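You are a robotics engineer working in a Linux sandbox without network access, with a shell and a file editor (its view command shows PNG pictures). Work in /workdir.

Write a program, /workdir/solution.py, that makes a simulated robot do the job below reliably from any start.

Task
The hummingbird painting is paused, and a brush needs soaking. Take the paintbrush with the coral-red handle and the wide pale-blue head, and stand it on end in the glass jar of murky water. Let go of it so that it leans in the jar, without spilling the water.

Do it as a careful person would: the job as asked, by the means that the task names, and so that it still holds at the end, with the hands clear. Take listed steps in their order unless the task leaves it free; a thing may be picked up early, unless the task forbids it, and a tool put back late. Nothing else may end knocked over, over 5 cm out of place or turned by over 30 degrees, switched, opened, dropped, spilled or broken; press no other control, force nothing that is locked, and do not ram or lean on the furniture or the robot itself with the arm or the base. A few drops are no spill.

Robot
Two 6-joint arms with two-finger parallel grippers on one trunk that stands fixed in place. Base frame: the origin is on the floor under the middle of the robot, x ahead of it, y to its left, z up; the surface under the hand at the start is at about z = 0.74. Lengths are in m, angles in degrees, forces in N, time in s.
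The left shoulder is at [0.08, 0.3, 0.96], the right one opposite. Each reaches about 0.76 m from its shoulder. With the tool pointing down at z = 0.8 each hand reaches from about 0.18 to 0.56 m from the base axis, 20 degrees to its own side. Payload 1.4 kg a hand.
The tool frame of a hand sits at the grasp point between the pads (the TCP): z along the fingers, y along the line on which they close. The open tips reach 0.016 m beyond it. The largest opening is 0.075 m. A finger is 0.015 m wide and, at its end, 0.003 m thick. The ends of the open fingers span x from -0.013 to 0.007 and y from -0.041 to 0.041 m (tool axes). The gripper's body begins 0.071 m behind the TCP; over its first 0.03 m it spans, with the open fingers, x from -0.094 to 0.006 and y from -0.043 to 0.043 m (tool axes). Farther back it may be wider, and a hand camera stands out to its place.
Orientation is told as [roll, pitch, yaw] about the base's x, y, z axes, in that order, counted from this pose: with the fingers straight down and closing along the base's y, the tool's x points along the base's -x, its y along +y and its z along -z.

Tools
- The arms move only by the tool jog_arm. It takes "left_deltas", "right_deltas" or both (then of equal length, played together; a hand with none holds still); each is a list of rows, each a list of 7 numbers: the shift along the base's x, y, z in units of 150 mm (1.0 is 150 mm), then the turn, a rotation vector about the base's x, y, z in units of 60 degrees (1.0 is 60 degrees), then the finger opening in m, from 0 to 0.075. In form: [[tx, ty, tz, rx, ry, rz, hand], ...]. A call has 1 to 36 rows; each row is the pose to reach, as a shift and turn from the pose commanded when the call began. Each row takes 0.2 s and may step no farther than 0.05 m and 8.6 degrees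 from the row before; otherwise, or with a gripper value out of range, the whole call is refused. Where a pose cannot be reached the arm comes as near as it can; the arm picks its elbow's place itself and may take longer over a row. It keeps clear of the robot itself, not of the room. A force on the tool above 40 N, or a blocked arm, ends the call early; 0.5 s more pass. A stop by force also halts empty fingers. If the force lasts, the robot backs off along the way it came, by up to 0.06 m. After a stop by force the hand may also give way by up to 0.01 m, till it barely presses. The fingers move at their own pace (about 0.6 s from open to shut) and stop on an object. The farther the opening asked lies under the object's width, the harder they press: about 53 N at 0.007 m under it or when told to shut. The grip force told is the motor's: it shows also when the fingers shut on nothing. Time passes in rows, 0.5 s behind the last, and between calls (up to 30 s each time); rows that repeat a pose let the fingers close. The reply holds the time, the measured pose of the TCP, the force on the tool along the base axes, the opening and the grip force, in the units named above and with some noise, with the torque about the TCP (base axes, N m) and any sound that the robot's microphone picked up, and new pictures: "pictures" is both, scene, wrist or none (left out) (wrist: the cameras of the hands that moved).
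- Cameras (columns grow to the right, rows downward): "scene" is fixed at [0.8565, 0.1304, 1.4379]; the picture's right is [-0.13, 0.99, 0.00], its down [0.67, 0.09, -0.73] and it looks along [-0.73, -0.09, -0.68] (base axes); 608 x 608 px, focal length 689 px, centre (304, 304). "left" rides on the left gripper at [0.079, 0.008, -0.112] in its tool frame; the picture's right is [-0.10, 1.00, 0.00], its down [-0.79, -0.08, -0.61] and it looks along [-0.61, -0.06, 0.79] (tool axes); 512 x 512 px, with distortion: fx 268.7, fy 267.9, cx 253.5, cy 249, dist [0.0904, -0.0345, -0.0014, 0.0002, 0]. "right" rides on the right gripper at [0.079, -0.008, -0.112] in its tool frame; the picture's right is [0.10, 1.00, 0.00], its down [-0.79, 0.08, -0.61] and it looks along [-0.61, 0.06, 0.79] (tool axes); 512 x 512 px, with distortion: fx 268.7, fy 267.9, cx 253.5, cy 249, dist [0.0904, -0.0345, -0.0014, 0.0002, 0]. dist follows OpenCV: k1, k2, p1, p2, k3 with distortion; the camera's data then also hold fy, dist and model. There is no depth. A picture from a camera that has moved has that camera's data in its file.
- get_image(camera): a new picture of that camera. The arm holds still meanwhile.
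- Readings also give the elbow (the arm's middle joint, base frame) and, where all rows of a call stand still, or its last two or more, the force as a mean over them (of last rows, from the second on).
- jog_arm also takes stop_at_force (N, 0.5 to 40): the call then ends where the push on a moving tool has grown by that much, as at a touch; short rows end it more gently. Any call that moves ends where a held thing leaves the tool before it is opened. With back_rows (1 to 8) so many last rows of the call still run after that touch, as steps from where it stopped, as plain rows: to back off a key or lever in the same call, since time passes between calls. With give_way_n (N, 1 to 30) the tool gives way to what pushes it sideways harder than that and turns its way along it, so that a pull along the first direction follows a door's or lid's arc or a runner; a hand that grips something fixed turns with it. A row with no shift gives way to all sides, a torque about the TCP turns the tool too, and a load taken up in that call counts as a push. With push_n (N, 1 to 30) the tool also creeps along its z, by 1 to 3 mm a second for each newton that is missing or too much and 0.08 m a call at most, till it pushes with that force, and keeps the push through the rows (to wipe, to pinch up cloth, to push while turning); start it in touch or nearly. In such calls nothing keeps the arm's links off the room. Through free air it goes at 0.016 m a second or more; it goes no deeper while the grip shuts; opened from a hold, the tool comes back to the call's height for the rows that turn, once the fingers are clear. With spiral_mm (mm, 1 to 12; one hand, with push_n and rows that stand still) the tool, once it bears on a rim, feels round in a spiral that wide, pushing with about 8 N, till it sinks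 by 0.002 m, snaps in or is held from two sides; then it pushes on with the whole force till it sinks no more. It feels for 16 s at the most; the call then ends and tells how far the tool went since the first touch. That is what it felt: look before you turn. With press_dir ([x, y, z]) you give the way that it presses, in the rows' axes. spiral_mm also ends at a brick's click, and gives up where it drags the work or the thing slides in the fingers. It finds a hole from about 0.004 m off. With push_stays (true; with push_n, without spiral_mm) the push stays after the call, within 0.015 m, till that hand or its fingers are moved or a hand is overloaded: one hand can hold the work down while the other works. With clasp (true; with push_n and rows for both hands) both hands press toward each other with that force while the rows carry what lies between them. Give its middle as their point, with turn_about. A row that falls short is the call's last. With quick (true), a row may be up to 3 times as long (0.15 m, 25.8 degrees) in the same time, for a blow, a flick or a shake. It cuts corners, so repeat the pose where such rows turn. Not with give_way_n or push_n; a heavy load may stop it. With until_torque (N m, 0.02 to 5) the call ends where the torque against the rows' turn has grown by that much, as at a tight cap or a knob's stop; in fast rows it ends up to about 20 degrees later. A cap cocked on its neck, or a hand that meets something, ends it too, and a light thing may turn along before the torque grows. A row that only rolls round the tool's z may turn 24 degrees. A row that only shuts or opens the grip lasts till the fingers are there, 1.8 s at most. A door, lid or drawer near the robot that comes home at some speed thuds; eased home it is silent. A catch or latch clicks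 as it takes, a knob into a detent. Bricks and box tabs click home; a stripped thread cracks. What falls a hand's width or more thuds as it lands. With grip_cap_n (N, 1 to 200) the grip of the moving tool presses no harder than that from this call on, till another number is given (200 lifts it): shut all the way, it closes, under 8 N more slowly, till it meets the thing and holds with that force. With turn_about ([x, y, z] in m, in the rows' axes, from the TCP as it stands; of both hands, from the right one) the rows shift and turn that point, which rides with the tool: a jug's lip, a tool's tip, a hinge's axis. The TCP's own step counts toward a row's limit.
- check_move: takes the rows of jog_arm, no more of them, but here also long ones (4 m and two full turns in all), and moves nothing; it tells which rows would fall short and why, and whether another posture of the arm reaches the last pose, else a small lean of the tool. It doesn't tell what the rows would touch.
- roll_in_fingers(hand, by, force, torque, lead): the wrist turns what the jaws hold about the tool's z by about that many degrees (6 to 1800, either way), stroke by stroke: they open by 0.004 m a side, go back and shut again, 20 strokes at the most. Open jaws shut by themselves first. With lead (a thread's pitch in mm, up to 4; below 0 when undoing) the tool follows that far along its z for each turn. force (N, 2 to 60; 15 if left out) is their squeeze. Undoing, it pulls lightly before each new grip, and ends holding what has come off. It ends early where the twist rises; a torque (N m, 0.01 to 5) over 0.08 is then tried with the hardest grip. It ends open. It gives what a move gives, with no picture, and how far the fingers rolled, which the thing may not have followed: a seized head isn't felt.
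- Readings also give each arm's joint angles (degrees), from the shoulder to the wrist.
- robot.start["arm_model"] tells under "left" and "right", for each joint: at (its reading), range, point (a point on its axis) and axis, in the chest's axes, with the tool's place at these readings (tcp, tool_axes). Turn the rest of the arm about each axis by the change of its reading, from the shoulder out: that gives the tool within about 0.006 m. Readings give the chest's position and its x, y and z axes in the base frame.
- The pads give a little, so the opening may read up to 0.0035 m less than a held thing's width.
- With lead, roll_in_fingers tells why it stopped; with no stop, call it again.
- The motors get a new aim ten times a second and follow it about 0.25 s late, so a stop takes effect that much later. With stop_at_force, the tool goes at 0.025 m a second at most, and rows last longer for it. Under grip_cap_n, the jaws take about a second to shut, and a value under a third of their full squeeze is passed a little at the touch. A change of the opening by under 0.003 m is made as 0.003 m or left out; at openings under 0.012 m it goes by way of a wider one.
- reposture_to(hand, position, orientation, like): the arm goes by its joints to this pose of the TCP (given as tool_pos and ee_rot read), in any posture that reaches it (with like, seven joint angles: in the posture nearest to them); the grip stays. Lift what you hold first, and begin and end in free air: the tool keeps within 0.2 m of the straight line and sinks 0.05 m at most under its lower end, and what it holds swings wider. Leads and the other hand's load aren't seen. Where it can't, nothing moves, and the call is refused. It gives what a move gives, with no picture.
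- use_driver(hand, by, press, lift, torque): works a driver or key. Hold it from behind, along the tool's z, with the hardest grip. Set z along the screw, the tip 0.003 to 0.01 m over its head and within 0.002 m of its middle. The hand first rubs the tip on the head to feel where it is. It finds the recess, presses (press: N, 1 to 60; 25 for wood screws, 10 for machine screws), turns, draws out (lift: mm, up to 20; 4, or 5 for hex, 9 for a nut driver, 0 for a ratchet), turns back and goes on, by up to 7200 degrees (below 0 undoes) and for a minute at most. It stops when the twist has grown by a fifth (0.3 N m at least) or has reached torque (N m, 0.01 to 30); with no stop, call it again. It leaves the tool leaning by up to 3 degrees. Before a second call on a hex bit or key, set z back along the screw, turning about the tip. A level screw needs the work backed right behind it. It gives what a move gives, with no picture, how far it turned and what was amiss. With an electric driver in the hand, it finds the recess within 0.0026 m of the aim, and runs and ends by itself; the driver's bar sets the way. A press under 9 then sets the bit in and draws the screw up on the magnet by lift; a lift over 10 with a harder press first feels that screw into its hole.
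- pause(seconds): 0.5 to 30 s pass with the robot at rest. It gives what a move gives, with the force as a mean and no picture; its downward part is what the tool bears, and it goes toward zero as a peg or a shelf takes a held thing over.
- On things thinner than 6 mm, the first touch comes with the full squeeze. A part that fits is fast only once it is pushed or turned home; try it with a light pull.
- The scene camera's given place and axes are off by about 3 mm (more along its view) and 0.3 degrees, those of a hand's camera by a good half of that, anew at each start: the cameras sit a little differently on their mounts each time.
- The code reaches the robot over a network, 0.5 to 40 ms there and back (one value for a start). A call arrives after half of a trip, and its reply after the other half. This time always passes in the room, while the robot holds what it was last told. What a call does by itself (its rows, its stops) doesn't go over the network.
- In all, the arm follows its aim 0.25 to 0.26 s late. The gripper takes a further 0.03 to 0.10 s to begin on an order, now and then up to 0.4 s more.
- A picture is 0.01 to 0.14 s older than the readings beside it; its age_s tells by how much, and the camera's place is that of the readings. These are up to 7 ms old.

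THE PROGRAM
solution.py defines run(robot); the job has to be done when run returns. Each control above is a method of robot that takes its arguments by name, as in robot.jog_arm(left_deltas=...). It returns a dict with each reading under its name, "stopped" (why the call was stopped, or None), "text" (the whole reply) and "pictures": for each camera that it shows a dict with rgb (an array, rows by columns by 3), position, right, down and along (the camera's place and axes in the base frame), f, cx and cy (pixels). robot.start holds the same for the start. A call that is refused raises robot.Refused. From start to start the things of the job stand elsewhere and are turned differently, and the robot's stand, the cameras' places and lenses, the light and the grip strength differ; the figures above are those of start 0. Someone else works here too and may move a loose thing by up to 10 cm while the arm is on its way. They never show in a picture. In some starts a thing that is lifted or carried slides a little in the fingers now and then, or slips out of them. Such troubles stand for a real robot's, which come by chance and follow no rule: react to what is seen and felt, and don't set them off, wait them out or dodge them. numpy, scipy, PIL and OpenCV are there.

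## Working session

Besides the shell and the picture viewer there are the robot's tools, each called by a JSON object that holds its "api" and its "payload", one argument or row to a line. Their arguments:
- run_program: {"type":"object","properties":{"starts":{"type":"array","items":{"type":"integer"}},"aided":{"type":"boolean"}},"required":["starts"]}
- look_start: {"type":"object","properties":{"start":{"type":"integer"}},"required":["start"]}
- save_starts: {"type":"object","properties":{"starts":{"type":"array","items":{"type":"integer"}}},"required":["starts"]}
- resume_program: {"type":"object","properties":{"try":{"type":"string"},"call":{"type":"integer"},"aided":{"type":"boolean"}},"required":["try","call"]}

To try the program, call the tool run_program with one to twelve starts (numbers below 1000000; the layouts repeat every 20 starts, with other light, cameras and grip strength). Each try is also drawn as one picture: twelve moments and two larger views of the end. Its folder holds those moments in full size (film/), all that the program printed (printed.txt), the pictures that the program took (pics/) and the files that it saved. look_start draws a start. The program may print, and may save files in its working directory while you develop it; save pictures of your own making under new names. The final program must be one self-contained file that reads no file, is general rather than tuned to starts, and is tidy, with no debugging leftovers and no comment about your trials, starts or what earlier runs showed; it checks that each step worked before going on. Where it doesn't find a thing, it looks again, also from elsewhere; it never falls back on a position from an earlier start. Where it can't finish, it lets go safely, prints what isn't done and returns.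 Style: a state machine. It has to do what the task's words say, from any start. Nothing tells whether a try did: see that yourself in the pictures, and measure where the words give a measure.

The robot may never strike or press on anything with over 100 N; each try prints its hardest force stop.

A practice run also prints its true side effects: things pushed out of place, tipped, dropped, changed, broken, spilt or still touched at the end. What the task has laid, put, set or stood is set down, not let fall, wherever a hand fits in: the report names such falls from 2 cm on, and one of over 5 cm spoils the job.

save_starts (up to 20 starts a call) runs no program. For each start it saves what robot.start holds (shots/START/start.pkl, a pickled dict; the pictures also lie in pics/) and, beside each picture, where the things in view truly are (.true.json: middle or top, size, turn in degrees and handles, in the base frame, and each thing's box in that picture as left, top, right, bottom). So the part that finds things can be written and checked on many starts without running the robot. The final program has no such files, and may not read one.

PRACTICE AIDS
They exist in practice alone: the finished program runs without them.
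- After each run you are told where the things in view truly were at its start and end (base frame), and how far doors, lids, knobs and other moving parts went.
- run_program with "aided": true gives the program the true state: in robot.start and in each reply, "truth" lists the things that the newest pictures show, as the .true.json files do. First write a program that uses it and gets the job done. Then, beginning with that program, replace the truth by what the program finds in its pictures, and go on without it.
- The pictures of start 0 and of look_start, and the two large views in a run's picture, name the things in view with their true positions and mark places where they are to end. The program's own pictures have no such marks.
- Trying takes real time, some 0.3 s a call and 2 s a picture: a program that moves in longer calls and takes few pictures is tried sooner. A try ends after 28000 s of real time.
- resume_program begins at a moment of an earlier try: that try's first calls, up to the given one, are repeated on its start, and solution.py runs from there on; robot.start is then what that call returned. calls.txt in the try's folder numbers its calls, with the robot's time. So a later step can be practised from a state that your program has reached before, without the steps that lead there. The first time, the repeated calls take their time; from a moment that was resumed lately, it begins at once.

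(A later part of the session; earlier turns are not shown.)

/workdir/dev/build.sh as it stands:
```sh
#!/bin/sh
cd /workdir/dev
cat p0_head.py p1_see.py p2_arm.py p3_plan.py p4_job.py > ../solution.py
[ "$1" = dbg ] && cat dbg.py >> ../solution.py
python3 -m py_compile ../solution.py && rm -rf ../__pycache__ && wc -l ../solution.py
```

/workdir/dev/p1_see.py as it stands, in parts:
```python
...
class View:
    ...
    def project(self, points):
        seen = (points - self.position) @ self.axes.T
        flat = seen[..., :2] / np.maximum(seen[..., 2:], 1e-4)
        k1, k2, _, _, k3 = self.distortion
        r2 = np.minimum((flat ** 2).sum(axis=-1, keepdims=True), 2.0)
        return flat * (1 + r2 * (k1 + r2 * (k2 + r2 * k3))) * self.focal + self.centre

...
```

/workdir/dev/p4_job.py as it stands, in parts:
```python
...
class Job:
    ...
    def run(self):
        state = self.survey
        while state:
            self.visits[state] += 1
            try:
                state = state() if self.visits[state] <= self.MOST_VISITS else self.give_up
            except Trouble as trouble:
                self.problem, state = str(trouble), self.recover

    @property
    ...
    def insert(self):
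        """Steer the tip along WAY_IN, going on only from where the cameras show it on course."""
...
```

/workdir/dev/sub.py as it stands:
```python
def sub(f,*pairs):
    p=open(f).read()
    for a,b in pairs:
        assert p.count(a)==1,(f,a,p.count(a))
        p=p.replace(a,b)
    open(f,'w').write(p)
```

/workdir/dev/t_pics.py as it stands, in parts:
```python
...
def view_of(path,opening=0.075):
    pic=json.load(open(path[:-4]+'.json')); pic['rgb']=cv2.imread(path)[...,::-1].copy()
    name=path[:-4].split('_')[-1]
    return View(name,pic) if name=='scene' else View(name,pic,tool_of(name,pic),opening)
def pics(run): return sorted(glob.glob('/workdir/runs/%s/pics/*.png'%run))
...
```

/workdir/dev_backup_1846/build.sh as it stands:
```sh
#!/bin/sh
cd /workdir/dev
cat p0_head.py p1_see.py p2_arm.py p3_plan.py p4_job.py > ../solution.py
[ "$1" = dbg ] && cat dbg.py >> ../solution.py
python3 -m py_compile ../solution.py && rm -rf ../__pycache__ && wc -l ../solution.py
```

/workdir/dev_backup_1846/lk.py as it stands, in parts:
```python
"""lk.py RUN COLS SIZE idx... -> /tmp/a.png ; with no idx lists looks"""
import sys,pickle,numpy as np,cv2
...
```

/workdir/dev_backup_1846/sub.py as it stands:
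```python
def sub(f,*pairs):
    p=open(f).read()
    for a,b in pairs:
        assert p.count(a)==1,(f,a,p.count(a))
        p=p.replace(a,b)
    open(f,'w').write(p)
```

View /workdir/runs/014_start111/film.png

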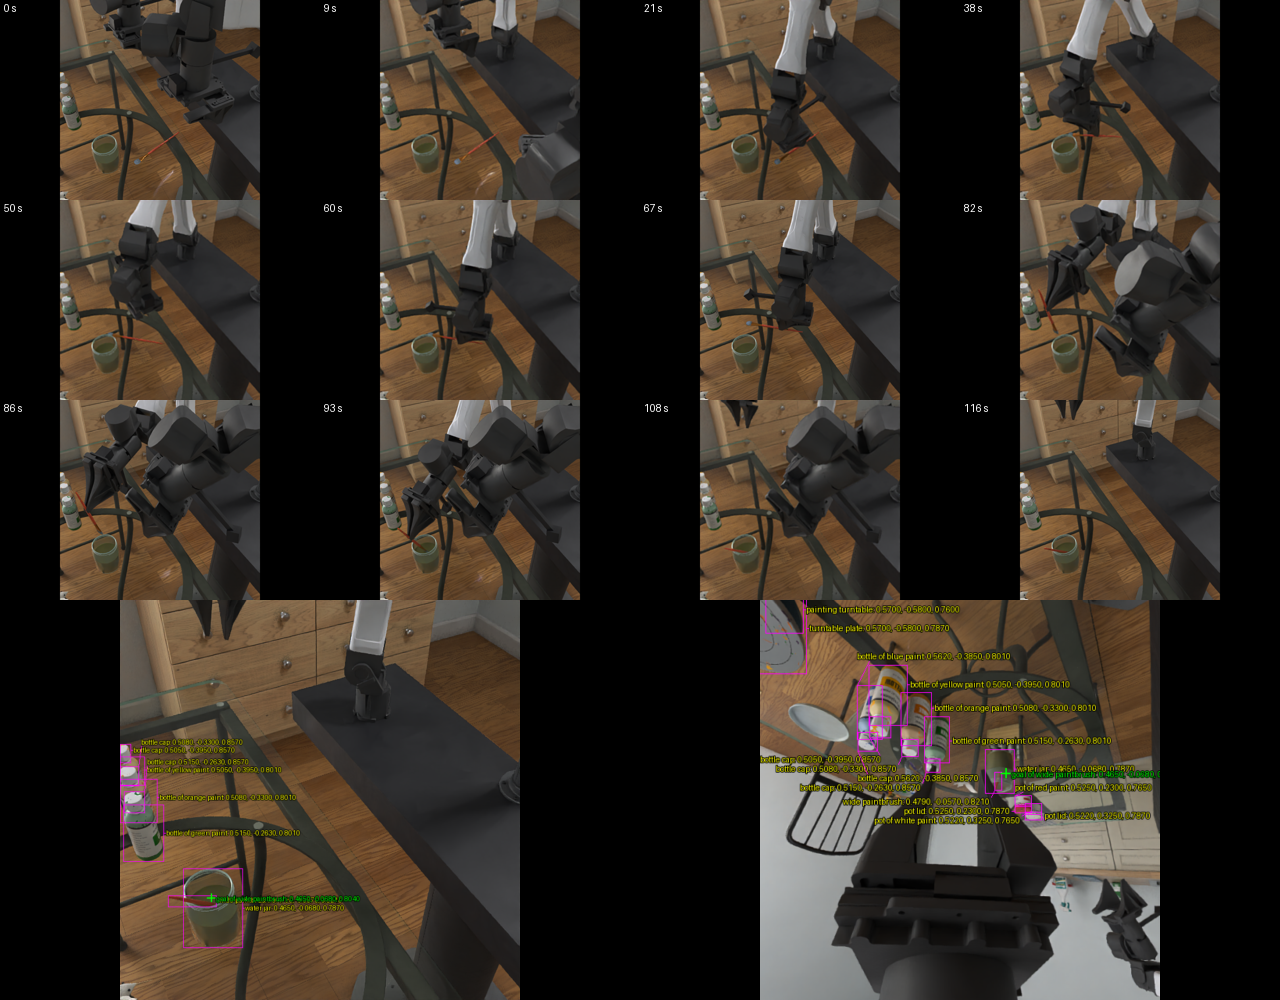

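```bash
cd /workdir; cat > solution.py <<'E'
def run(robot):
    s = robot.start
    print("stopped:", s["stopped"])
    print("\n".join(l for l in s["text"].split("\n") if not l.startswith(("left", "chest"))))
E
```

```text
(no output)
```

{"api": "resume_program", "payload": {
  "try": "014_start111",
  "call": 34,
  "aided": false
}}

```text
start 111: the program ran to its end; ended at 39 s after 0 calls; force stops 0; side effects: none; picture: runs/015_start111/film.png
truly, at the start (base frame, m): wide paintbrush middle [0.307, -0.05, 0.744], turned 14.0 degrees; water jar middle [0.465, -0.068, 0.787], turned 90.0 degrees; bottle cap middle [0.515, -0.263, 0.857], turned -95.0 degrees; bottle cap middle [0.508, -0.33, 0.857], turned -100.0 degrees; bottle of green paint middle [0.515, -0.263, 0.801], turned -95.0 degrees; bottle cap middle [0.505, -0.395, 0.857], turned -80.0 degrees; bottle of orange paint middle [0.508, -0.33, 0.801], turned -100.0 degrees; pot lid middle [0.525, 0.23, 0.787], turned -90.0 degrees; bottle cap middle [0.562, -0.385, 0.857], turned -70.0 degrees; bottle of yellow paint middle [0.505, -0.395, 0.801], turned -80.0 degrees; pot of red paint middle [0.525, 0.23, 0.765], turned -90.0 degrees; bottle of blue paint middle [0.562, -0.385, 0.801], turned -70.0 degrees; pot lid middle [0.522, 0.325, 0.787], turned -90.0 degrees; pot of white paint middle [0.522, 0.325, 0.765], turned -90.0 degrees; pot lid middle [0.615, 0.22, 0.787], turned -90.0 degrees
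truly, at the end (base frame, m): wide paintbrush middle [0.359, -0.115, 0.744], turned -40.0 degrees; water jar middle [0.465, -0.068, 0.787], turned 90.0 degrees; bottle of green paint middle [0.515, -0.263, 0.801], turned -95.0 degrees; bottle cap middle [0.515, -0.263, 0.857], turned -95.0 degrees; bottle of orange paint middle [0.508, -0.33, 0.801], turned -100.0 degrees; bottle cap middle [0.508, -0.33, 0.857], turned -100.0 degrees; bare clay hummingbird middle [0.623, -0.02, 0.764], turned -160.0 degrees; bottle of yellow paint middle [0.505, -0.395, 0.801], turned -80.0 degrees; bottle cap middle [0.505, -0.395, 0.857], turned -80.0 degrees; pot lid middle [0.522, 0.325, 0.787], turned -90.0 degrees; bottle of blue paint middle [0.562, -0.385, 0.801], turned -70.0 degrees; bottle cap middle [0.562, -0.385, 0.857], turned -70.0 degrees; pot of white paint middle [0.522, 0.325, 0.765], turned -90.0 degrees; plastic cup middle [0.715, -0.161, 0.772], turned -37.0 degrees; pot lid middle [0.525, 0.23, 0.787], turned -90.0 degrees; pot of red paint middle [0.525, 0.23, 0.765], turned -90.0 degrees
stopped: stopped in row 1 (right hand): the held thing left the tool; the commanded pose is now the measured one
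time_s: 39.1
right_tool_pos: [0.3537, -0.1121, 0.7716]
right_ee_rot: [-0.1, -0.3, -45.1]
right_ft_force: [0.7, 1.4, 2.9]
right_moment: [-0.05, 0.04, 0.01]
right_gripper_width: 0.0
right_gripper_force: 36.6
right_joint angles: [25.9, 34.6, 0.0, 110.0, 35.4, 90.3, 71.0]
right_elbow: [0.2129, -0.2259, 1.1771]
right joints allow a turn about the tool's z of: [40.0, -200.0]
stopped in row 1 (right hand): the held thing left the tool; the commanded pose is now the measured one
```

```bash
cd /workdir/dev && python3 - <<'E'
from sub import sub
sub('p4_job.py',
("""            except Trouble as trouble:
                self.problem, state""","""            except Trouble as trouble:
                print(f"Recovering: {trouble}.")
                self.problem, state"""))
E
sh build.sh && cd .. && diff solution.py dev/solution_014.py
```

```text
1208 ../solution.py
922d921
<                 print(f"Recovering: {trouble}.")
```

{"api": "run_program", "payload": {
  "starts": [120,121,122,123,124,125,126,127,128,129],
  "aided": false
}}

```text
start 120: the program ran to its end; ended at 156 s after 102 calls; force stops 0; side effects: none; picture: runs/016_start120/film.png
truly, at the start (base frame, m): wide paintbrush middle [0.299, -0.116, 0.744], turned 97.0 degrees; water jar middle [0.475, -0.09, 0.787], turned -178.0 degrees; bottle cap middle [0.515, -0.263, 0.857], turned -95.0 degrees; bottle cap middle [0.508, -0.33, 0.857], turned -100.0 degrees; pot lid middle [0.522, 0.325, 0.787], turned -90.0 degrees; pot lid middle [0.525, 0.23, 0.787], turned -90.0 degrees; bottle of green paint middle [0.515, -0.263, 0.801], turned -95.0 degrees; pot of white paint middle [0.522, 0.325, 0.765], turned -90.0 degrees; pot of red paint middle [0.525, 0.23, 0.765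], turned -90.0 degrees; bottle of orange paint middle [0.508, -0.33, 0.801], turned -100.0 degrees; bottle of yellow paint middle [0.505, -0.395, 0.801], turned -80.0 degrees; pot lid middle [0.615, 0.22, 0.787], turned -90.0 degrees; bottle of blue paint middle [0.562, -0.385, 0.801], turned -70.0 degrees; pot of purple paint middle [0.615, 0.22, 0.765], turned -90.0 degrees; sponge middle [0.64, 0.38, 0.756]
truly, at the end (base frame, m): wide paintbrush middle [0.49, -0.082, 0.82], turned -156.0 degrees; water jar middle [0.475, -0.09, 0.787], turned -178.0 degrees; bottle cap middle [0.505, -0.395, 0.857], turned -80.0 degrees; bottle cap middle [0.508, -0.33, 0.857], turned -100.0 degrees; bottle of yellow paint middle [0.505, -0.395, 0.801], turned -80.0 degrees; bottle cap middle [0.515, -0.263, 0.857], turned -95.0 degrees; bottle cap middle [0.562, -0.385, 0.857], turned -70.0 degrees; bottle of orange paint middle [0.508, -0.33, 0.801], turned -100.0 degrees; pot lid middle [0.522, 0.325, 0.787], turned -90.0 degrees; bottle of green paint middle [0.515, -0.263, 0.801], turned -95.0 degrees; bottle of blue paint middle [0.562, -0.385, 0.801], turned -70.0 degrees; pot of white paint middle [0.522, 0.325, 0.765], turned -90.0 degrees; pot lid middle [0.525, 0.23, 0.787], turned -90.0 degrees; turntable plate middle [0.57, -0.58, 0.787], turned to -0.0 degrees (shut 0.0, open 360.0); pot of red paint middle [0.525, 0.23, 0.765], turned -90.0 degrees; painting turntable middle [0.57, -0.58, 0.76], turned 0.0 degrees
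truly, parts that move: turntable plate turns from 0 (shut) to 360 (open) degrees: -0 at the start, -0 to -0 on the way, -0 at the end
Recovering: the brush did not stay where it was seen.
Done: the brush leans head down in the jar.

start 121: the program ran to its end; ended at 143 s after 120 calls; force stops 0; side effects: none; picture: runs/016_start121/film.png
truly, at the start (base frame, m): wide paintbrush middle [0.507, -0.043, 0.744], turned 68.0 degrees; water jar middle [0.516, 0.122, 0.787], turned 37.0 degrees; bottle cap middle [0.555, -0.395, 0.857], turned -80.0 degrees; bottle cap middle [0.558, -0.33, 0.857], turned -100.0 degrees; bottle of yellow paint middle [0.555, -0.395, 0.801], turned -80.0 degrees; bottle cap middle [0.565, -0.263, 0.857], turned -95.0 degrees; bottle cap middle [0.612, -0.385, 0.857], turned -70.0 degrees; bottle of orange paint middle [0.558, -0.33, 0.801], turned -100.0 degrees; pot lid middle [0.575, 0.23, 0.787], turned -90.0 degrees; pot of red paint middle [0.575, 0.23, 0.765], turned -90.0 degrees; pot lid middle [0.572, 0.325, 0.787], turned -90.0 degrees; bottle of green paint middle [0.565, -0.263, 0.801], turned -95.0 degrees; bottle of blue paint middle [0.612, -0.385, 0.801], turned -70.0 degrees; pot of white paint middle [0.572, 0.325, 0.765], turned -90.0 degrees; turntable plate middle [0.62, -0.58, 0.787], turned to -0.0 degrees (shut 0.0, open 360.0)
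truly, at the end (base frame, m): wide paintbrush middle [0.532, 0.117, 0.821], turned 159.0 degrees; water jar middle [0.516, 0.122, 0.787], turned 37.0 degrees; bottle cap middle [0.555, -0.395, 0.857], turned -80.0 degrees; bottle cap middle [0.558, -0.33, 0.857], turned -100.0 degrees; bottle of yellow paint middle [0.555, -0.395, 0.801], turned -80.0 degrees; bottle cap middle [0.565, -0.263, 0.857], turned -95.0 degrees; bottle cap middle [0.612, -0.385, 0.857], turned -70.0 degrees; bottle of orange paint middle [0.558, -0.33, 0.801], turned -100.0 degrees; bottle of green paint middle [0.565, -0.263, 0.801], turned -95.0 degrees; bottle of blue paint middle [0.612, -0.385, 0.801], turned -70.0 degrees; pot of white paint middle [0.572, 0.325, 0.765], turned -90.0 degrees; pot lid middle [0.575, 0.23, 0.787], turned -90.0 degrees; turntable plate middle [0.62, -0.58, 0.787], turned to -0.0 degrees (shut 0.0, open 360.0); pot of red paint middle [0.575, 0.23, 0.765], turned -90.0 degrees
truly, parts that move: turntable plate turns from 0 (shut) to 360 (open) degrees: -0 at the start, -0 to -0 on the way, -0 at the end
Done: the brush leans head down in the jar.

start 122: the program ran to its end; ended at 168 s after 138 calls; force stops 0; side effects: none; picture: runs/016_start122/film.png
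truly, at the start (base frame, m): wide paintbrush middle [0.465, -0.245, 0.744], turned 84.0 degrees; water jar middle [0.519, 0.154, 0.787], turned 167.0 degrees; bottle cap middle [0.565, -0.213, 0.857], turned -95.0 degrees; bottle cap middle [0.558, -0.28, 0.857], turned -100.0 degrees; bottle cap middle [0.555, -0.345, 0.857], turned -80.0 degrees; bottle of green paint middle [0.565, -0.213, 0.801], turned -95.0 degrees; bottle of orange paint middle [0.558, -0.28, 0.801], turned -100.0 degrees; bottle of yellow paint middle [0.555, -0.345, 0.801], turned -80.0 degrees; bottle cap middle [0.612, -0.335, 0.857], turned -70.0 degrees; bottle of blue paint middle [0.612, -0.335, 0.801], turned -70.0 degrees; pot lid middle [0.575, 0.28, 0.787], turned -90.0 degrees; pot of red paint middle [0.575, 0.28, 0.765], turned -90.0 degrees
truly, at the end (base frame, m): wide paintbrush middle [0.536, 0.151, 0.82], turned 163.0 degrees; water jar middle [0.519, 0.154, 0.787], turned 167.0 degrees; bottle cap middle [0.555, -0.345, 0.857], turned -80.0 degrees; bottle cap middle [0.558, -0.28, 0.857], turned -100.0 degrees; bottle of yellow paint middle [0.555, -0.345, 0.801], turned -80.0 degrees; bottle cap middle [0.612, -0.335, 0.857], turned -70.0 degrees; bottle cap middle [0.565, -0.213, 0.857], turned -95.0 degrees; bottle of orange paint middle [0.558, -0.28, 0.801], turned -100.0 degrees; pot of white paint middle [0.572, 0.375, 0.765], turned -90.0 degrees; pot lid middle [0.575, 0.28, 0.787], turned -90.0 degrees; bottle of blue paint middle [0.612, -0.335, 0.801], turned -70.0 degrees; bottle of green paint middle [0.565, -0.213, 0.801], turned -95.0 degrees; pot of red paint middle [0.575, 0.28, 0.765], turned -90.0 degrees; turntable plate middle [0.62, -0.53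, 0.787], turned to -0.0 degrees (shut 0.0, open 360.0); painting turntable middle [0.62, -0.53, 0.76], turned 0.0 degrees
truly, parts that move: turntable plate turns from 0 (shut) to 360 (open) degrees: -0 at the start, -0 to -0 on the way, -0 at the end
Recovering: the brush did not stay where it was seen.
Done: the brush leans head down in the jar.

start 123: the program ran to its end; ended at 120 s after 106 calls; force stops 0; side effects: none; picture: runs/016_start123/film.png
truly, at the start (base frame, m): wide paintbrush middle [0.293, 0.0, 0.744], turned 28.0 degrees; water jar middle [0.501, 0.138, 0.787], turned 102.0 degrees; pot lid middle [0.525, 0.28, 0.787], turned -90.0 degrees; pot lid middle [0.522, 0.375, 0.787], turned -90.0 degrees; pot of red paint middle [0.525, 0.28, 0.765], turned -90.0 degrees; pot of white paint middle [0.522, 0.375, 0.765], turned -90.0 degrees; bottle cap middle [0.508, -0.28, 0.857], turned -100.0 degrees; bottle of green paint middle [0.515, -0.213, 0.801], turned -95.0 degrees; pot lid middle [0.615, 0.27, 0.787], turned -90.0 degrees; bottle of orange paint middle [0.508, -0.28, 0.801], turned -100.0 degrees; bottle cap middle [0.505, -0.345, 0.857], turned -80.0 degrees; pot of purple paint middle [0.615, 0.27, 0.765], turned -90.0 degrees; bottle cap middle [0.562, -0.335, 0.857], turned -70.0 degrees; bottle of yellow paint middle [0.505, -0.345, 0.801], turned -80.0 degrees
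truly, at the end (base frame, m): wide paintbrush middle [0.517, 0.133, 0.82], turned 160.0 degrees; water jar middle [0.501, 0.138, 0.787], turned 102.0 degrees; bottle cap middle [0.505, -0.345, 0.857], turned -80.0 degrees; bottle cap middle [0.508, -0.28, 0.857], turned -100.0 degrees; bottle of yellow paint middle [0.505, -0.345, 0.801], turned -80.0 degrees; bottle cap middle [0.562, -0.335, 0.857], turned -70.0 degrees; pot lid middle [0.522, 0.375, 0.787], turned -90.0 degrees; bottle cap middle [0.515, -0.213, 0.857], turned -95.0 degrees; pot of white paint middle [0.522, 0.375, 0.765], turned -90.0 degrees; bottle of orange paint middle [0.508, -0.28, 0.801], turned -100.0 degrees; pot lid middle [0.525, 0.28, 0.787], turned -90.0 degrees; bottle of blue paint middle [0.562, -0.335, 0.801], turned -70.0 degrees; pot of red paint middle [0.525, 0.28, 0.765], turned -90.0 degrees; turntable plate middle [0.57, -0.53, 0.787], turned to -0.0 degrees (shut 0.0, open 360.0); bottle of green paint middle [0.515, -0.213, 0.801], turned -95.0 degrees; painting turntable middle [0.57, -0.53, 0.76], turned 0.0 degrees
truly, parts that move: turntable plate turns from 0 (shut) to 360 (open) degrees: -0 at the start, -0 to -0 on the way, -0 at the end
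Done: the brush leans head down in the jar.

start 124: the program ran to its end; ended at 81 s after 71 calls; force stops 0; side effects: none; picture: runs/016_start124/film.png
truly, at the start (base frame, m): wide paintbrush middle [0.436, -0.169, 0.744], turned -165.0 degrees; water jar middle [0.48, 0.016, 0.787], turned 110.0 degrees; bottle cap middle [0.515, -0.263, 0.857], turned -95.0 degrees; pot lid middle [0.522, 0.325, 0.787], turned -90.0 degrees; pot lid middle [0.525, 0.23, 0.787], turned -90.0 degrees; bottle of green paint middle [0.515, -0.263, 0.801], turned -95.0 degrees; pot of white paint middle [0.522, 0.325, 0.765], turned -90.0 degrees; pot of red paint middle [0.525, 0.23, 0.765], turned -90.0 degrees; bottle of orange paint middle [0.508, -0.33, 0.801], turned -100.0 degrees; bottle of yellow paint middle [0.505, -0.395, 0.801], turned -80.0 degrees; pot lid middle [0.615, 0.22, 0.787], turned -90.0 degrees; pot of purple paint middle [0.615, 0.22, 0.765], turned -90.0 degrees; sponge middle [0.64, 0.38, 0.756]
truly, at the end (base frame, m): wide paintbrush middle [0.495, 0.024, 0.821], turned -145.0 degrees; water jar middle [0.48, 0.016, 0.787], turned 110.0 degrees; bottle cap middle [0.505, -0.395, 0.857], turned -80.0 degrees; bottle cap middle [0.508, -0.33, 0.857], turned -100.0 degrees; bottle of yellow paint middle [0.505, -0.395, 0.801], turned -80.0 degrees; bottle cap middle [0.515, -0.263, 0.857], turned -95.0 degrees; bottle cap middle [0.562, -0.385, 0.857], turned -70.0 degrees; bottle of orange paint middle [0.508, -0.33, 0.801], turned -100.0 degrees; pot lid middle [0.522, 0.325, 0.787], turned -90.0 degrees; bottle of green paint middle [0.515, -0.263, 0.801], turned -95.0 degrees; bottle of blue paint middle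 [0.562, -0.385, 0.801], turned -70.0 degrees; pot of white paint middle [0.522, 0.325, 0.765], turned -90.0 degrees; pot lid middle [0.525, 0.23, 0.787], turned -90.0 degrees; turntable plate middle [0.57, -0.58, 0.787], turned to -0.0 degrees (shut 0.0, open 360.0); pot of red paint middle [0.525, 0.23, 0.765], turned -90.0 degrees; painting turntable middle [0.57, -0.58, 0.76], turned 0.0 degrees
truly, parts that move: turntable plate turns from 0 (shut) to 360 (open) degrees: -0 at the start, -0 to -0 on the way, -0 at the end
Recovering: the brush did not stay where it was seen.
Done: the brush leans head down in the jar.

start 125: the program ran to its end; ended at 126 s after 116 calls; force stops 0; side effects: none; picture: runs/016_start125/film.png
truly, at the start (base frame, m): wide paintbrush middle [0.34, -0.085, 0.744], turned 83.0 degrees; water jar middle [0.5, 0.192, 0.787], turned 176.0 degrees; bottle cap middle [0.515, -0.163, 0.857], turned -95.0 degrees; bottle cap middle [0.508, -0.23, 0.857], turned -100.0 degrees; bottle of green paint middle [0.515, -0.163, 0.801], turned -95.0 degrees; pot lid middle [0.525, 0.33, 0.787], turned -90.0 degrees; bottle of orange paint middle [0.508, -0.23, 0.801], turned -100.0 degrees; pot of red paint middle [0.525, 0.33, 0.765], turned -90.0 degrees; bottle cap middle [0.562, -0.285, 0.857], turned -70.0 degrees; bottle of yellow paint middle [0.505, -0.295, 0.801], turned -80.0 degrees; pot lid middle [0.522, 0.425, 0.787], turned -90.0 degrees; pot lid middle [0.615, 0.32, 0.787], turned -90.0 degrees; bottle of blue paint middle [0.562, -0.285, 0.801], turned -70.0 degrees; pot of white paint middle [0.522, 0.425, 0.765], turned -90.0 degrees; bare clay hummingbird middle [0.623, 0.08, 0.764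], turned -160.0 degrees; pot of purple paint middle [0.615, 0.32, 0.765], turned -90.0 degrees
truly, at the end (base frame, m): wide paintbrush middle [0.517, 0.188, 0.821], turned 163.0 degrees; water jar middle [0.5, 0.192, 0.787], turned 176.0 degrees; bottle cap middle [0.505, -0.295, 0.857], turned -80.0 degrees; pot lid middle [0.522, 0.425, 0.787], turned -90.0 degrees; bottle cap middle [0.508, -0.23, 0.857], turned -100.0 degrees; bottle of yellow paint middle [0.505, -0.295, 0.801], turned -80.0 degrees; pot lid middle [0.525, 0.33, 0.787], turned -90.0 degrees; bottle cap middle [0.562, -0.285, 0.857], turned -70.0 degrees; pot of white paint middle [0.522, 0.425, 0.765], turned -90.0 degrees; pot of red paint middle [0.525, 0.33, 0.765], turned -90.0 degrees; bottle of orange paint middle [0.508, -0.23, 0.801], turned -100.0 degrees; turntable plate middle [0.57, -0.48, 0.787], turned to -0.0 degrees (shut 0.0, open 360.0); bottle cap middle [0.515, -0.163, 0.857], turned -95.0 degrees; bottle of blue paint middle [0.562, -0.285, 0.801], turned -70.0 degrees; painting turntable middle [0.57, -0.48, 0.76], turned 0.0 degrees; pot lid middle [0.615, 0.32, 0.787], turned -90.0 degrees
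truly, parts that move: turntable plate turns from 0 (shut) to 360 (open) degrees: -0 at the start, -0 to -0 on the way, -0 at the end
Done: the brush leans head down in the jar.

start 126: the program ran to its end; ended at 158 s after 122 calls; force stops 0; side effects: none; picture: runs/016_start126/film.png
truly, at the start (base frame, m): wide paintbrush middle [0.445, -0.062, 0.744], turned -97.0 degrees; water jar middle [0.602, 0.148, 0.787], turned 168.0 degrees; bottle cap middle [0.505, -0.345, 0.857], turned -80.0 degrees; bottle cap middle [0.508, -0.28, 0.857], turned -100.0 degrees; bottle of yellow paint middle [0.505, -0.345, 0.801], turned -80.0 degrees; bottle cap middle [0.562, -0.335, 0.857], turned -70.0 degrees; bottle of orange paint middle [0.508, -0.28, 0.801], turned -100.0 degrees; bottle cap middle [0.515, -0.213, 0.857], turned -95.0 degrees; turntable plate middle [0.57, -0.53, 0.787], turned to -0.0 degrees (shut 0.0, open 360.0); bottle of blue paint middle [0.562, -0.335, 0.801], turned -70.0 degrees; pot lid middle [0.525, 0.28, 0.787], turned -90.0 degrees; used-up paint tub middle [0.5, -0.655, 0.755], turned 20.0 degrees; bottle of green paint middle [0.515, -0.213, 0.801], turned -95.0 degrees; painting turntable middle [0.57, -0.53, 0.76], turned 0.0 degrees; pot of red paint middle [0.525, 0.28, 0.765], turned -90.0 degrees
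truly, at the end (base frame, m): wide paintbrush middle [0.619, 0.145, 0.82], turned 167.0 degrees; water jar middle [0.602, 0.148, 0.787], turned 168.0 degrees; bottle cap middle [0.505, -0.345, 0.857], turned -80.0 degrees; bottle cap middle [0.508, -0.28, 0.857], turned -100.0 degrees; bottle of yellow paint middle [0.505, -0.345, 0.801], turned -80.0 degrees; bottle cap middle [0.562, -0.335, 0.857], turned -70.0 degrees; pot lid middle [0.522, 0.375, 0.787], turned -90.0 degrees; bottle cap middle [0.515, -0.213, 0.857], turned -95.0 degrees; bottle of orange paint middle [0.508, -0.28, 0.801], turned -100.0 degrees; pot of white paint middle [0.522, 0.375, 0.765], turned -90.0 degrees; bottle of blue paint middle [0.562, -0.335, 0.801], turned -70.0 degrees; pot lid middle [0.525, 0.28, 0.787], turned -90.0 degrees; turntable plate middle [0.57, -0.53, 0.787], turned to -0.0 degrees (shut 0.0, open 360.0); bottle of green paint middle [0.515, -0.213, 0.801], turned -95.0 degrees; pot of red paint middle [0.525, 0.28, 0.765], turned -90.0 degrees; painting turntable middle [0.57, -0.53, 0.76], turned 0.0 degrees
truly, parts that move: turntable plate turns from 0 (shut) to 360 (open) degrees: -0 at the start, -0 to -0 on the way, -0 at the end
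Done: the brush leans head down in the jar.

start 127: the program ran to its end; ended at 148 s after 114 calls; force stops 0; side effects: none; picture: runs/016_start127/film.png
truly, at the start (base frame, m): wide paintbrush middle [0.421, -0.143, 0.744], turned -113.0 degrees; water jar middle [0.536, 0.021, 0.787], turned 132.0 degrees; bottle cap middle [0.565, -0.213, 0.857], turned -95.0 degrees; bottle cap middle [0.558, -0.28, 0.857], turned -100.0 degrees; bottle of green paint middle [0.565, -0.213, 0.801], turned -95.0 degrees; bottle cap middle [0.555, -0.345, 0.857], turned -80.0 degrees; bottle of orange paint middle [0.558, -0.28, 0.801], turned -100.0 degrees; bottle of yellow paint middle [0.555, -0.345, 0.801], turned -80.0 degrees; bottle cap middle [0.612, -0.335, 0.857], turned -70.0 degrees; bottle of blue paint middle [0.612, -0.335, 0.801], turned -70.0 degrees; pot lid middle [0.575, 0.28, 0.787], turned -90.0 degrees; pot of red paint middle [0.575, 0.28, 0.765], turned -90.0 degrees
truly, at the end (base frame, m): wide paintbrush middle [0.553, 0.03, 0.82], turned -146.0 degrees; water jar middle [0.537, 0.022, 0.787], turned 132.0 degrees; bottle cap middle [0.555, -0.345, 0.857], turned -80.0 degrees; bottle cap middle [0.558, -0.28, 0.857], turned -100.0 degrees; bottle of yellow paint middle [0.555, -0.345, 0.801], turned -80.0 degrees; pot lid middle [0.572, 0.375, 0.787], turned -90.0 degrees; bottle cap middle [0.612, -0.335, 0.857], turned -70.0 degrees; bottle cap middle [0.565, -0.213, 0.857], turned -95.0 degrees; bottle of orange paint middle [0.558, -0.28, 0.801], turned -100.0 degrees; pot of white paint middle [0.572, 0.375, 0.765], turned -90.0 degrees; pot lid middle [0.575, 0.28, 0.787], turned -90.0 degrees;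 bottle of blue paint middle [0.612, -0.335, 0.801], turned -70.0 degrees; pot of red paint middle [0.575, 0.28, 0.765], turned -90.0 degrees; bottle of green paint middle [0.565, -0.213, 0.801], turned -95.0 degrees; turntable plate middle [0.62, -0.53, 0.787], turned to -0.0 degrees (shut 0.0, open 360.0); painting turntable middle [0.62, -0.53, 0.76], turned 0.0 degrees
truly, parts that move: turntable plate turns from 0 (shut) to 360 (open) degrees: -0 at the start, -0 to -0 on the way, -0 at the end
Recovering: the brush did not stay where it was seen.
Done: the brush leans head down in the jar.

start 128: the program ran to its end; ended at 125 s after 110 calls; force stops 0; side effects: none; picture: runs/016_start128/film.png
truly, at the start (base frame, m): wide paintbrush middle [0.362, 0.029, 0.744], turned -19.0 degrees; water jar middle [0.598, 0.162, 0.787], turned 6.0 degrees; bottle cap middle [0.565, -0.213, 0.857], turned -95.0 degrees; pot lid middle [0.575, 0.28, 0.787], turned -90.0 degrees; bottle cap middle [0.558, -0.28, 0.857], turned -100.0 degrees; bottle of green paint middle [0.565, -0.213, 0.801], turned -95.0 degrees; pot of red paint middle [0.575, 0.28, 0.765], turned -90.0 degrees; pot lid middle [0.572, 0.375, 0.787], turned -90.0 degrees; bottle of orange paint middle [0.558, -0.28, 0.801], turned -100.0 degrees; bottle cap middle [0.555, -0.345, 0.857], turned -80.0 degrees; pot of white paint middle [0.572, 0.375, 0.765], turned -90.0 degrees
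truly, at the end (base frame, m): wide paintbrush middle [0.614, 0.156, 0.82], turned 164.0 degrees; water jar middle [0.598, 0.162, 0.787], turned 6.0 degrees; bottle cap middle [0.555, -0.345, 0.857], turned -80.0 degrees; bottle cap middle [0.558, -0.28, 0.857], turned -100.0 degrees; bottle of yellow paint middle [0.555, -0.345, 0.801], turned -80.0 degrees; bottle cap middle [0.612, -0.335, 0.857], turned -70.0 degrees; pot lid middle [0.572, 0.375, 0.787], turned -90.0 degrees; bottle of orange paint middle [0.558, -0.28, 0.801], turned -100.0 degrees; bottle cap middle [0.565, -0.213, 0.857], turned -95.0 degrees; pot of white paint middle [0.572, 0.375, 0.765], turned -90.0 degrees; pot lid middle [0.575, 0.28, 0.787], turned -90.0 degrees; bottle of blue paint middle [0.612, -0.335, 0.801], turned -70.0 degrees; bottle of green paint middle [0.565, -0.213, 0.801], turned -95.0 degrees; turntable plate middle [0.62, -0.53, 0.787], turned to -0.0 degrees (shut 0.0, open 360.0); pot of red paint middle [0.575, 0.28, 0.765], turned -90.0 degrees; painting turntable middle [0.62, -0.53, 0.76], turned 0.0 degrees
truly, parts that move: turntable plate turns from 0 (shut) to 360 (open) degrees: -0 at the start, -0 to -0 on the way, -0 at the end
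Done: the brush leans head down in the jar.

start 129: the program ran to its end; ended at 148 s after 116 calls; force stops 0; side effects: none; picture: runs/016_start129/film.png
truly, at the start (base frame, m): wide paintbrush middle [0.43, -0.15, 0.744], turned 70.0 degrees; water jar middle [0.527, 0.153, 0.787], turned 10.0 degrees; bottle cap middle [0.515, -0.213, 0.857], turned -95.0 degrees; bottle cap middle [0.508, -0.28, 0.857], turned -100.0 degrees; bottle of green paint middle [0.515, -0.213, 0.801], turned -95.0 degrees; bottle of orange paint middle [0.508, -0.28, 0.801], turned -100.0 degrees; pot lid middle [0.525, 0.28, 0.787], turned -90.0 degrees; bottle of yellow paint middle [0.505, -0.345, 0.801], turned -80.0 degrees; pot of red paint middle [0.525, 0.28, 0.765], turned -90.0 degrees; pot lid middle [0.522, 0.375, 0.787], turned -90.0 degrees; bottle of blue paint middle [0.562, -0.335, 0.801], turned -70.0 degrees; pot of white paint middle [0.522, 0.375, 0.765], turned -90.0 degrees; pot lid middle [0.615, 0.27, 0.787], turned -90.0 degrees; pot of purple paint middle [0.615, 0.27, 0.765], turned -90.0 degrees; bare clay hummingbird middle [0.623, 0.03, 0.764], turned -160.0 degrees
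truly, at the end (base frame, m): wide paintbrush middle [0.544, 0.148, 0.82], turned 168.0 degrees; water jar middle [0.527, 0.153, 0.787], turned 10.0 degrees; bottle cap middle [0.505, -0.345, 0.857], turned -80.0 degrees; bottle cap middle [0.508, -0.28, 0.857], turned -100.0 degrees; bottle of yellow paint middle [0.505, -0.345, 0.801], turned -80.0 degrees; bottle cap middle [0.562, -0.335, 0.857], turned -70.0 degrees; pot lid middle [0.522, 0.375, 0.787], turned -90.0 degrees; bottle cap middle [0.515, -0.213, 0.857], turned -95.0 degrees; bottle of orange paint middle [0.508, -0.28, 0.801], turned -100.0 degrees; pot of white paint middle [0.522, 0.375, 0.765], turned -90.0 degrees; pot lid middle [0.525, 0.28, 0.787], turned -90.0 degrees; bottle of blue paint middle [0.562, -0.335, 0.801], turned -70.0 degrees; bottle of green paint middle [0.515, -0.213, 0.801], turned -95.0 degrees; turntable plate middle [0.57, -0.53, 0.787], turned to -0.0 degrees (shut 0.0, open 360.0); pot of red paint middle [0.525, 0.28, 0.765], turned -90.0 degrees; painting turntable middle [0.57, -0.53, 0.76], turned 0.0 degrees
truly, parts that move: turntable plate turns from 0 (shut) to 360 (open) degrees: -0 at the start, -0 to -0 on the way, -0 at the end
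Done: the brush leans head down in the jar.
```

```bash
cd /workdir; cp solution.py dev/solution_016.py; cat > dev/t_end.py <<'E'
import sys; sys.path.insert(0,'/workdir/dev')
from t_pics import *
J={0:(.475,-.09),1:(.516,.122),2:(.519,.154),3:(.501,.138),4:(.48,.016),5:(.5,.192),6:(.602,.148),7:(.536,.021),8:(.598,.162),9:(.527,.153),
10:(.593,.128),11:(.465,-.068),12:(.418,.045),13:(.518,-.016),14:(.491,.134),15:(.488,-.052),16:(.562,.202),17:(.493,.169),18:(.493,.062),19:(.477,.011)}
tiles=[]
for r in sorted(glob.glob('/workdir/runs/'+sys.argv[1])):
    run=os.path.basename(r); s=int(run.split('start')[1]); col=[]
    for p in pics(run)[-3:]:
        v=view_of(p); c=np.array([*J[s%20],0.83]); px=v.project(c); r=0.125*v.focal[0]/np.linalg.norm(c-v.position)
        M=np.array([[100/r,0,100-px[0]*100/r],[0,100/r,100-px[1]*100/r]])
        t=cv2.warpAffine(v.rgb[...,::-1],M,(200,200),flags=cv2.INTER_CUBIC); cv2.putText(t,'%d %s'%(s,v.name),(3,14),0,.5,(255,255,255),1); col.append(t)
    tiles.append(np.vstack(col))
cv2.imwrite('/tmp/a.png',np.vstack([np.hstack(tiles[:5]),np.hstack(tiles[5:10])]))
E
python3 dev/t_end.py '016_*'; python3 dev/t_story.py 016_start120 016_start122 016_start124 016_start127
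```

```text
016_start120: [0s 0.30,-0.11,96] 2 [9s 0.30,-0.11,96] 4 L 1 L 1 L 2 [31s 0.29,-0.20,96] 4 [48s 0.29,-0.20,96] 4 [67s 0.29,-0.20,95] 4 [82s 0.29,-0.20,96] 4 R 1 R 1 R 1 R 11 R 2 S 4 [127s 0.23,-0.04,-18] 1 [128s 0.26,-0.04,-17] 2 [130s 0.31,-0.04,-20] 2 [133s 0.34,-0.04,-25] 4 [138s -]
016_start122: [0s 0.45,-0.25,85] 2 [8s 0.45,-0.25,85] 4 R 1 R 1 R 1 R 2 [33s 0.41,-0.29,84] 1 R 1 R 1 R 1 R 15 R 20 [78s 0.35,-0.05,44] 4 L 1 L 1 L 1 L 14 L 2 S 5 [135s 0.30,0.26,-35] 2 [137s 0.32,0.27,-35] 2 [140s 0.35,0.25,-35] 2 [143s -] 1 [144s -] 3 [149s -]
016_start124: [0s 0.43,-0.18,-166] 3 R 1 R 1 R 2 [18s 0.39,-0.12,-167] 1 R 1 R 1 R 1 R 11 R 2 S 4 [51s 0.29,-0.18,44] 1 [53s 0.31,-0.15,44] 2 [55s 0.35,-0.10,44] 1 [57s 0.57,-0.04,150] 4 [62s -]
016_start127: [0s 0.42,-0.15,-113] 3 R 1 R 1 R 1 R 2 [22s -] 3 [38s 0.36,-0.18,-114] 4 [57s 0.36,-0.18,-114] 4 [71s 0.36,-0.18,-114] 3 R 1 R 1 R 1 R 14 R 2 S 4 [112s 0.42,-0.11,42] 2 [114s 0.39,-0.11,40] 2 [117s 0.42,-0.09,40] 2 [119s -] 1 [120s -] 2 [123s -] 2 [125s 0.67,-0.12,146] 4 [131s -]
```

View /tmp/a.png

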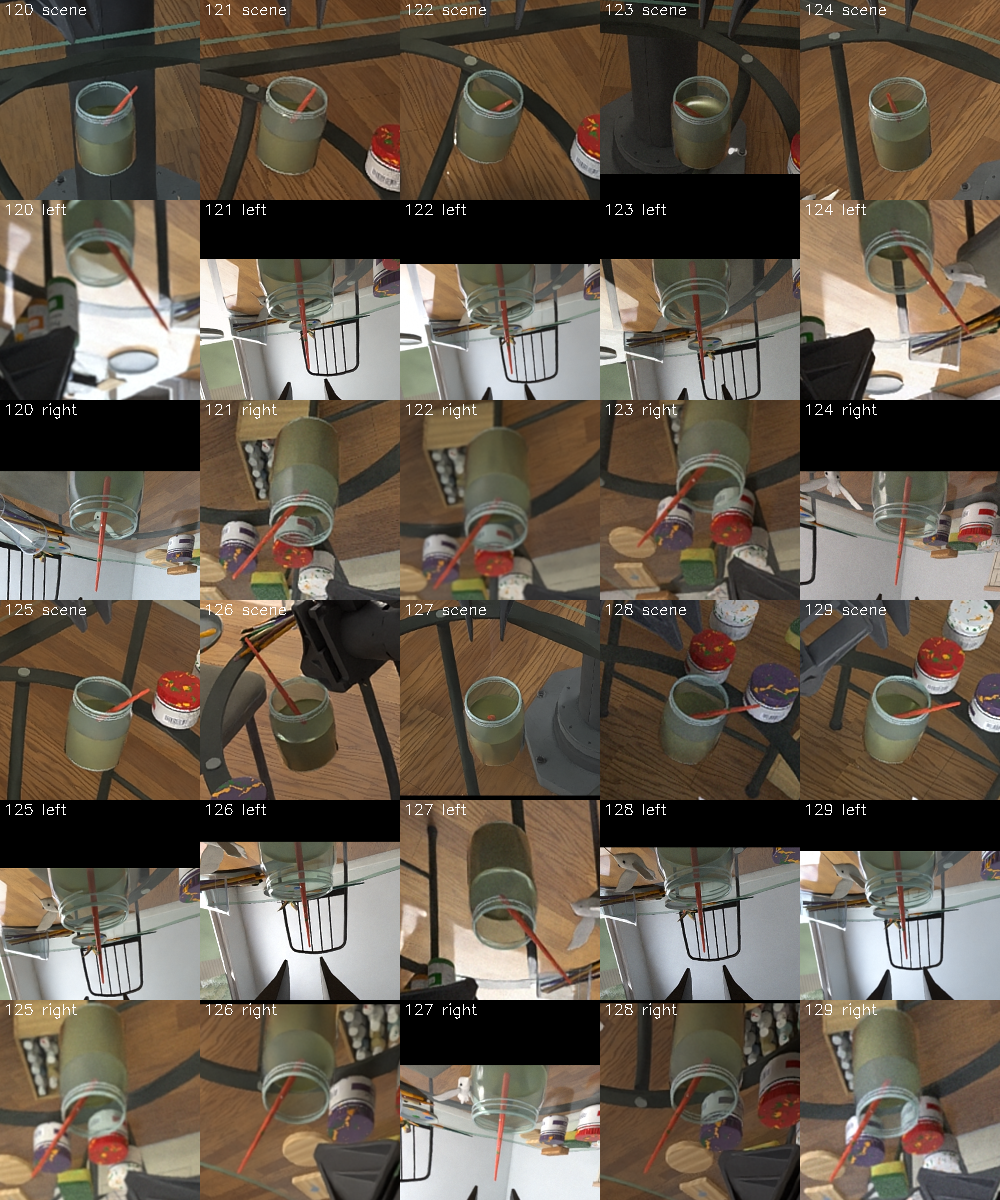

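```bash
cd /workdir && cmp solution.py dev/solution_016.py && echo "same file"
```

```text
same file
```

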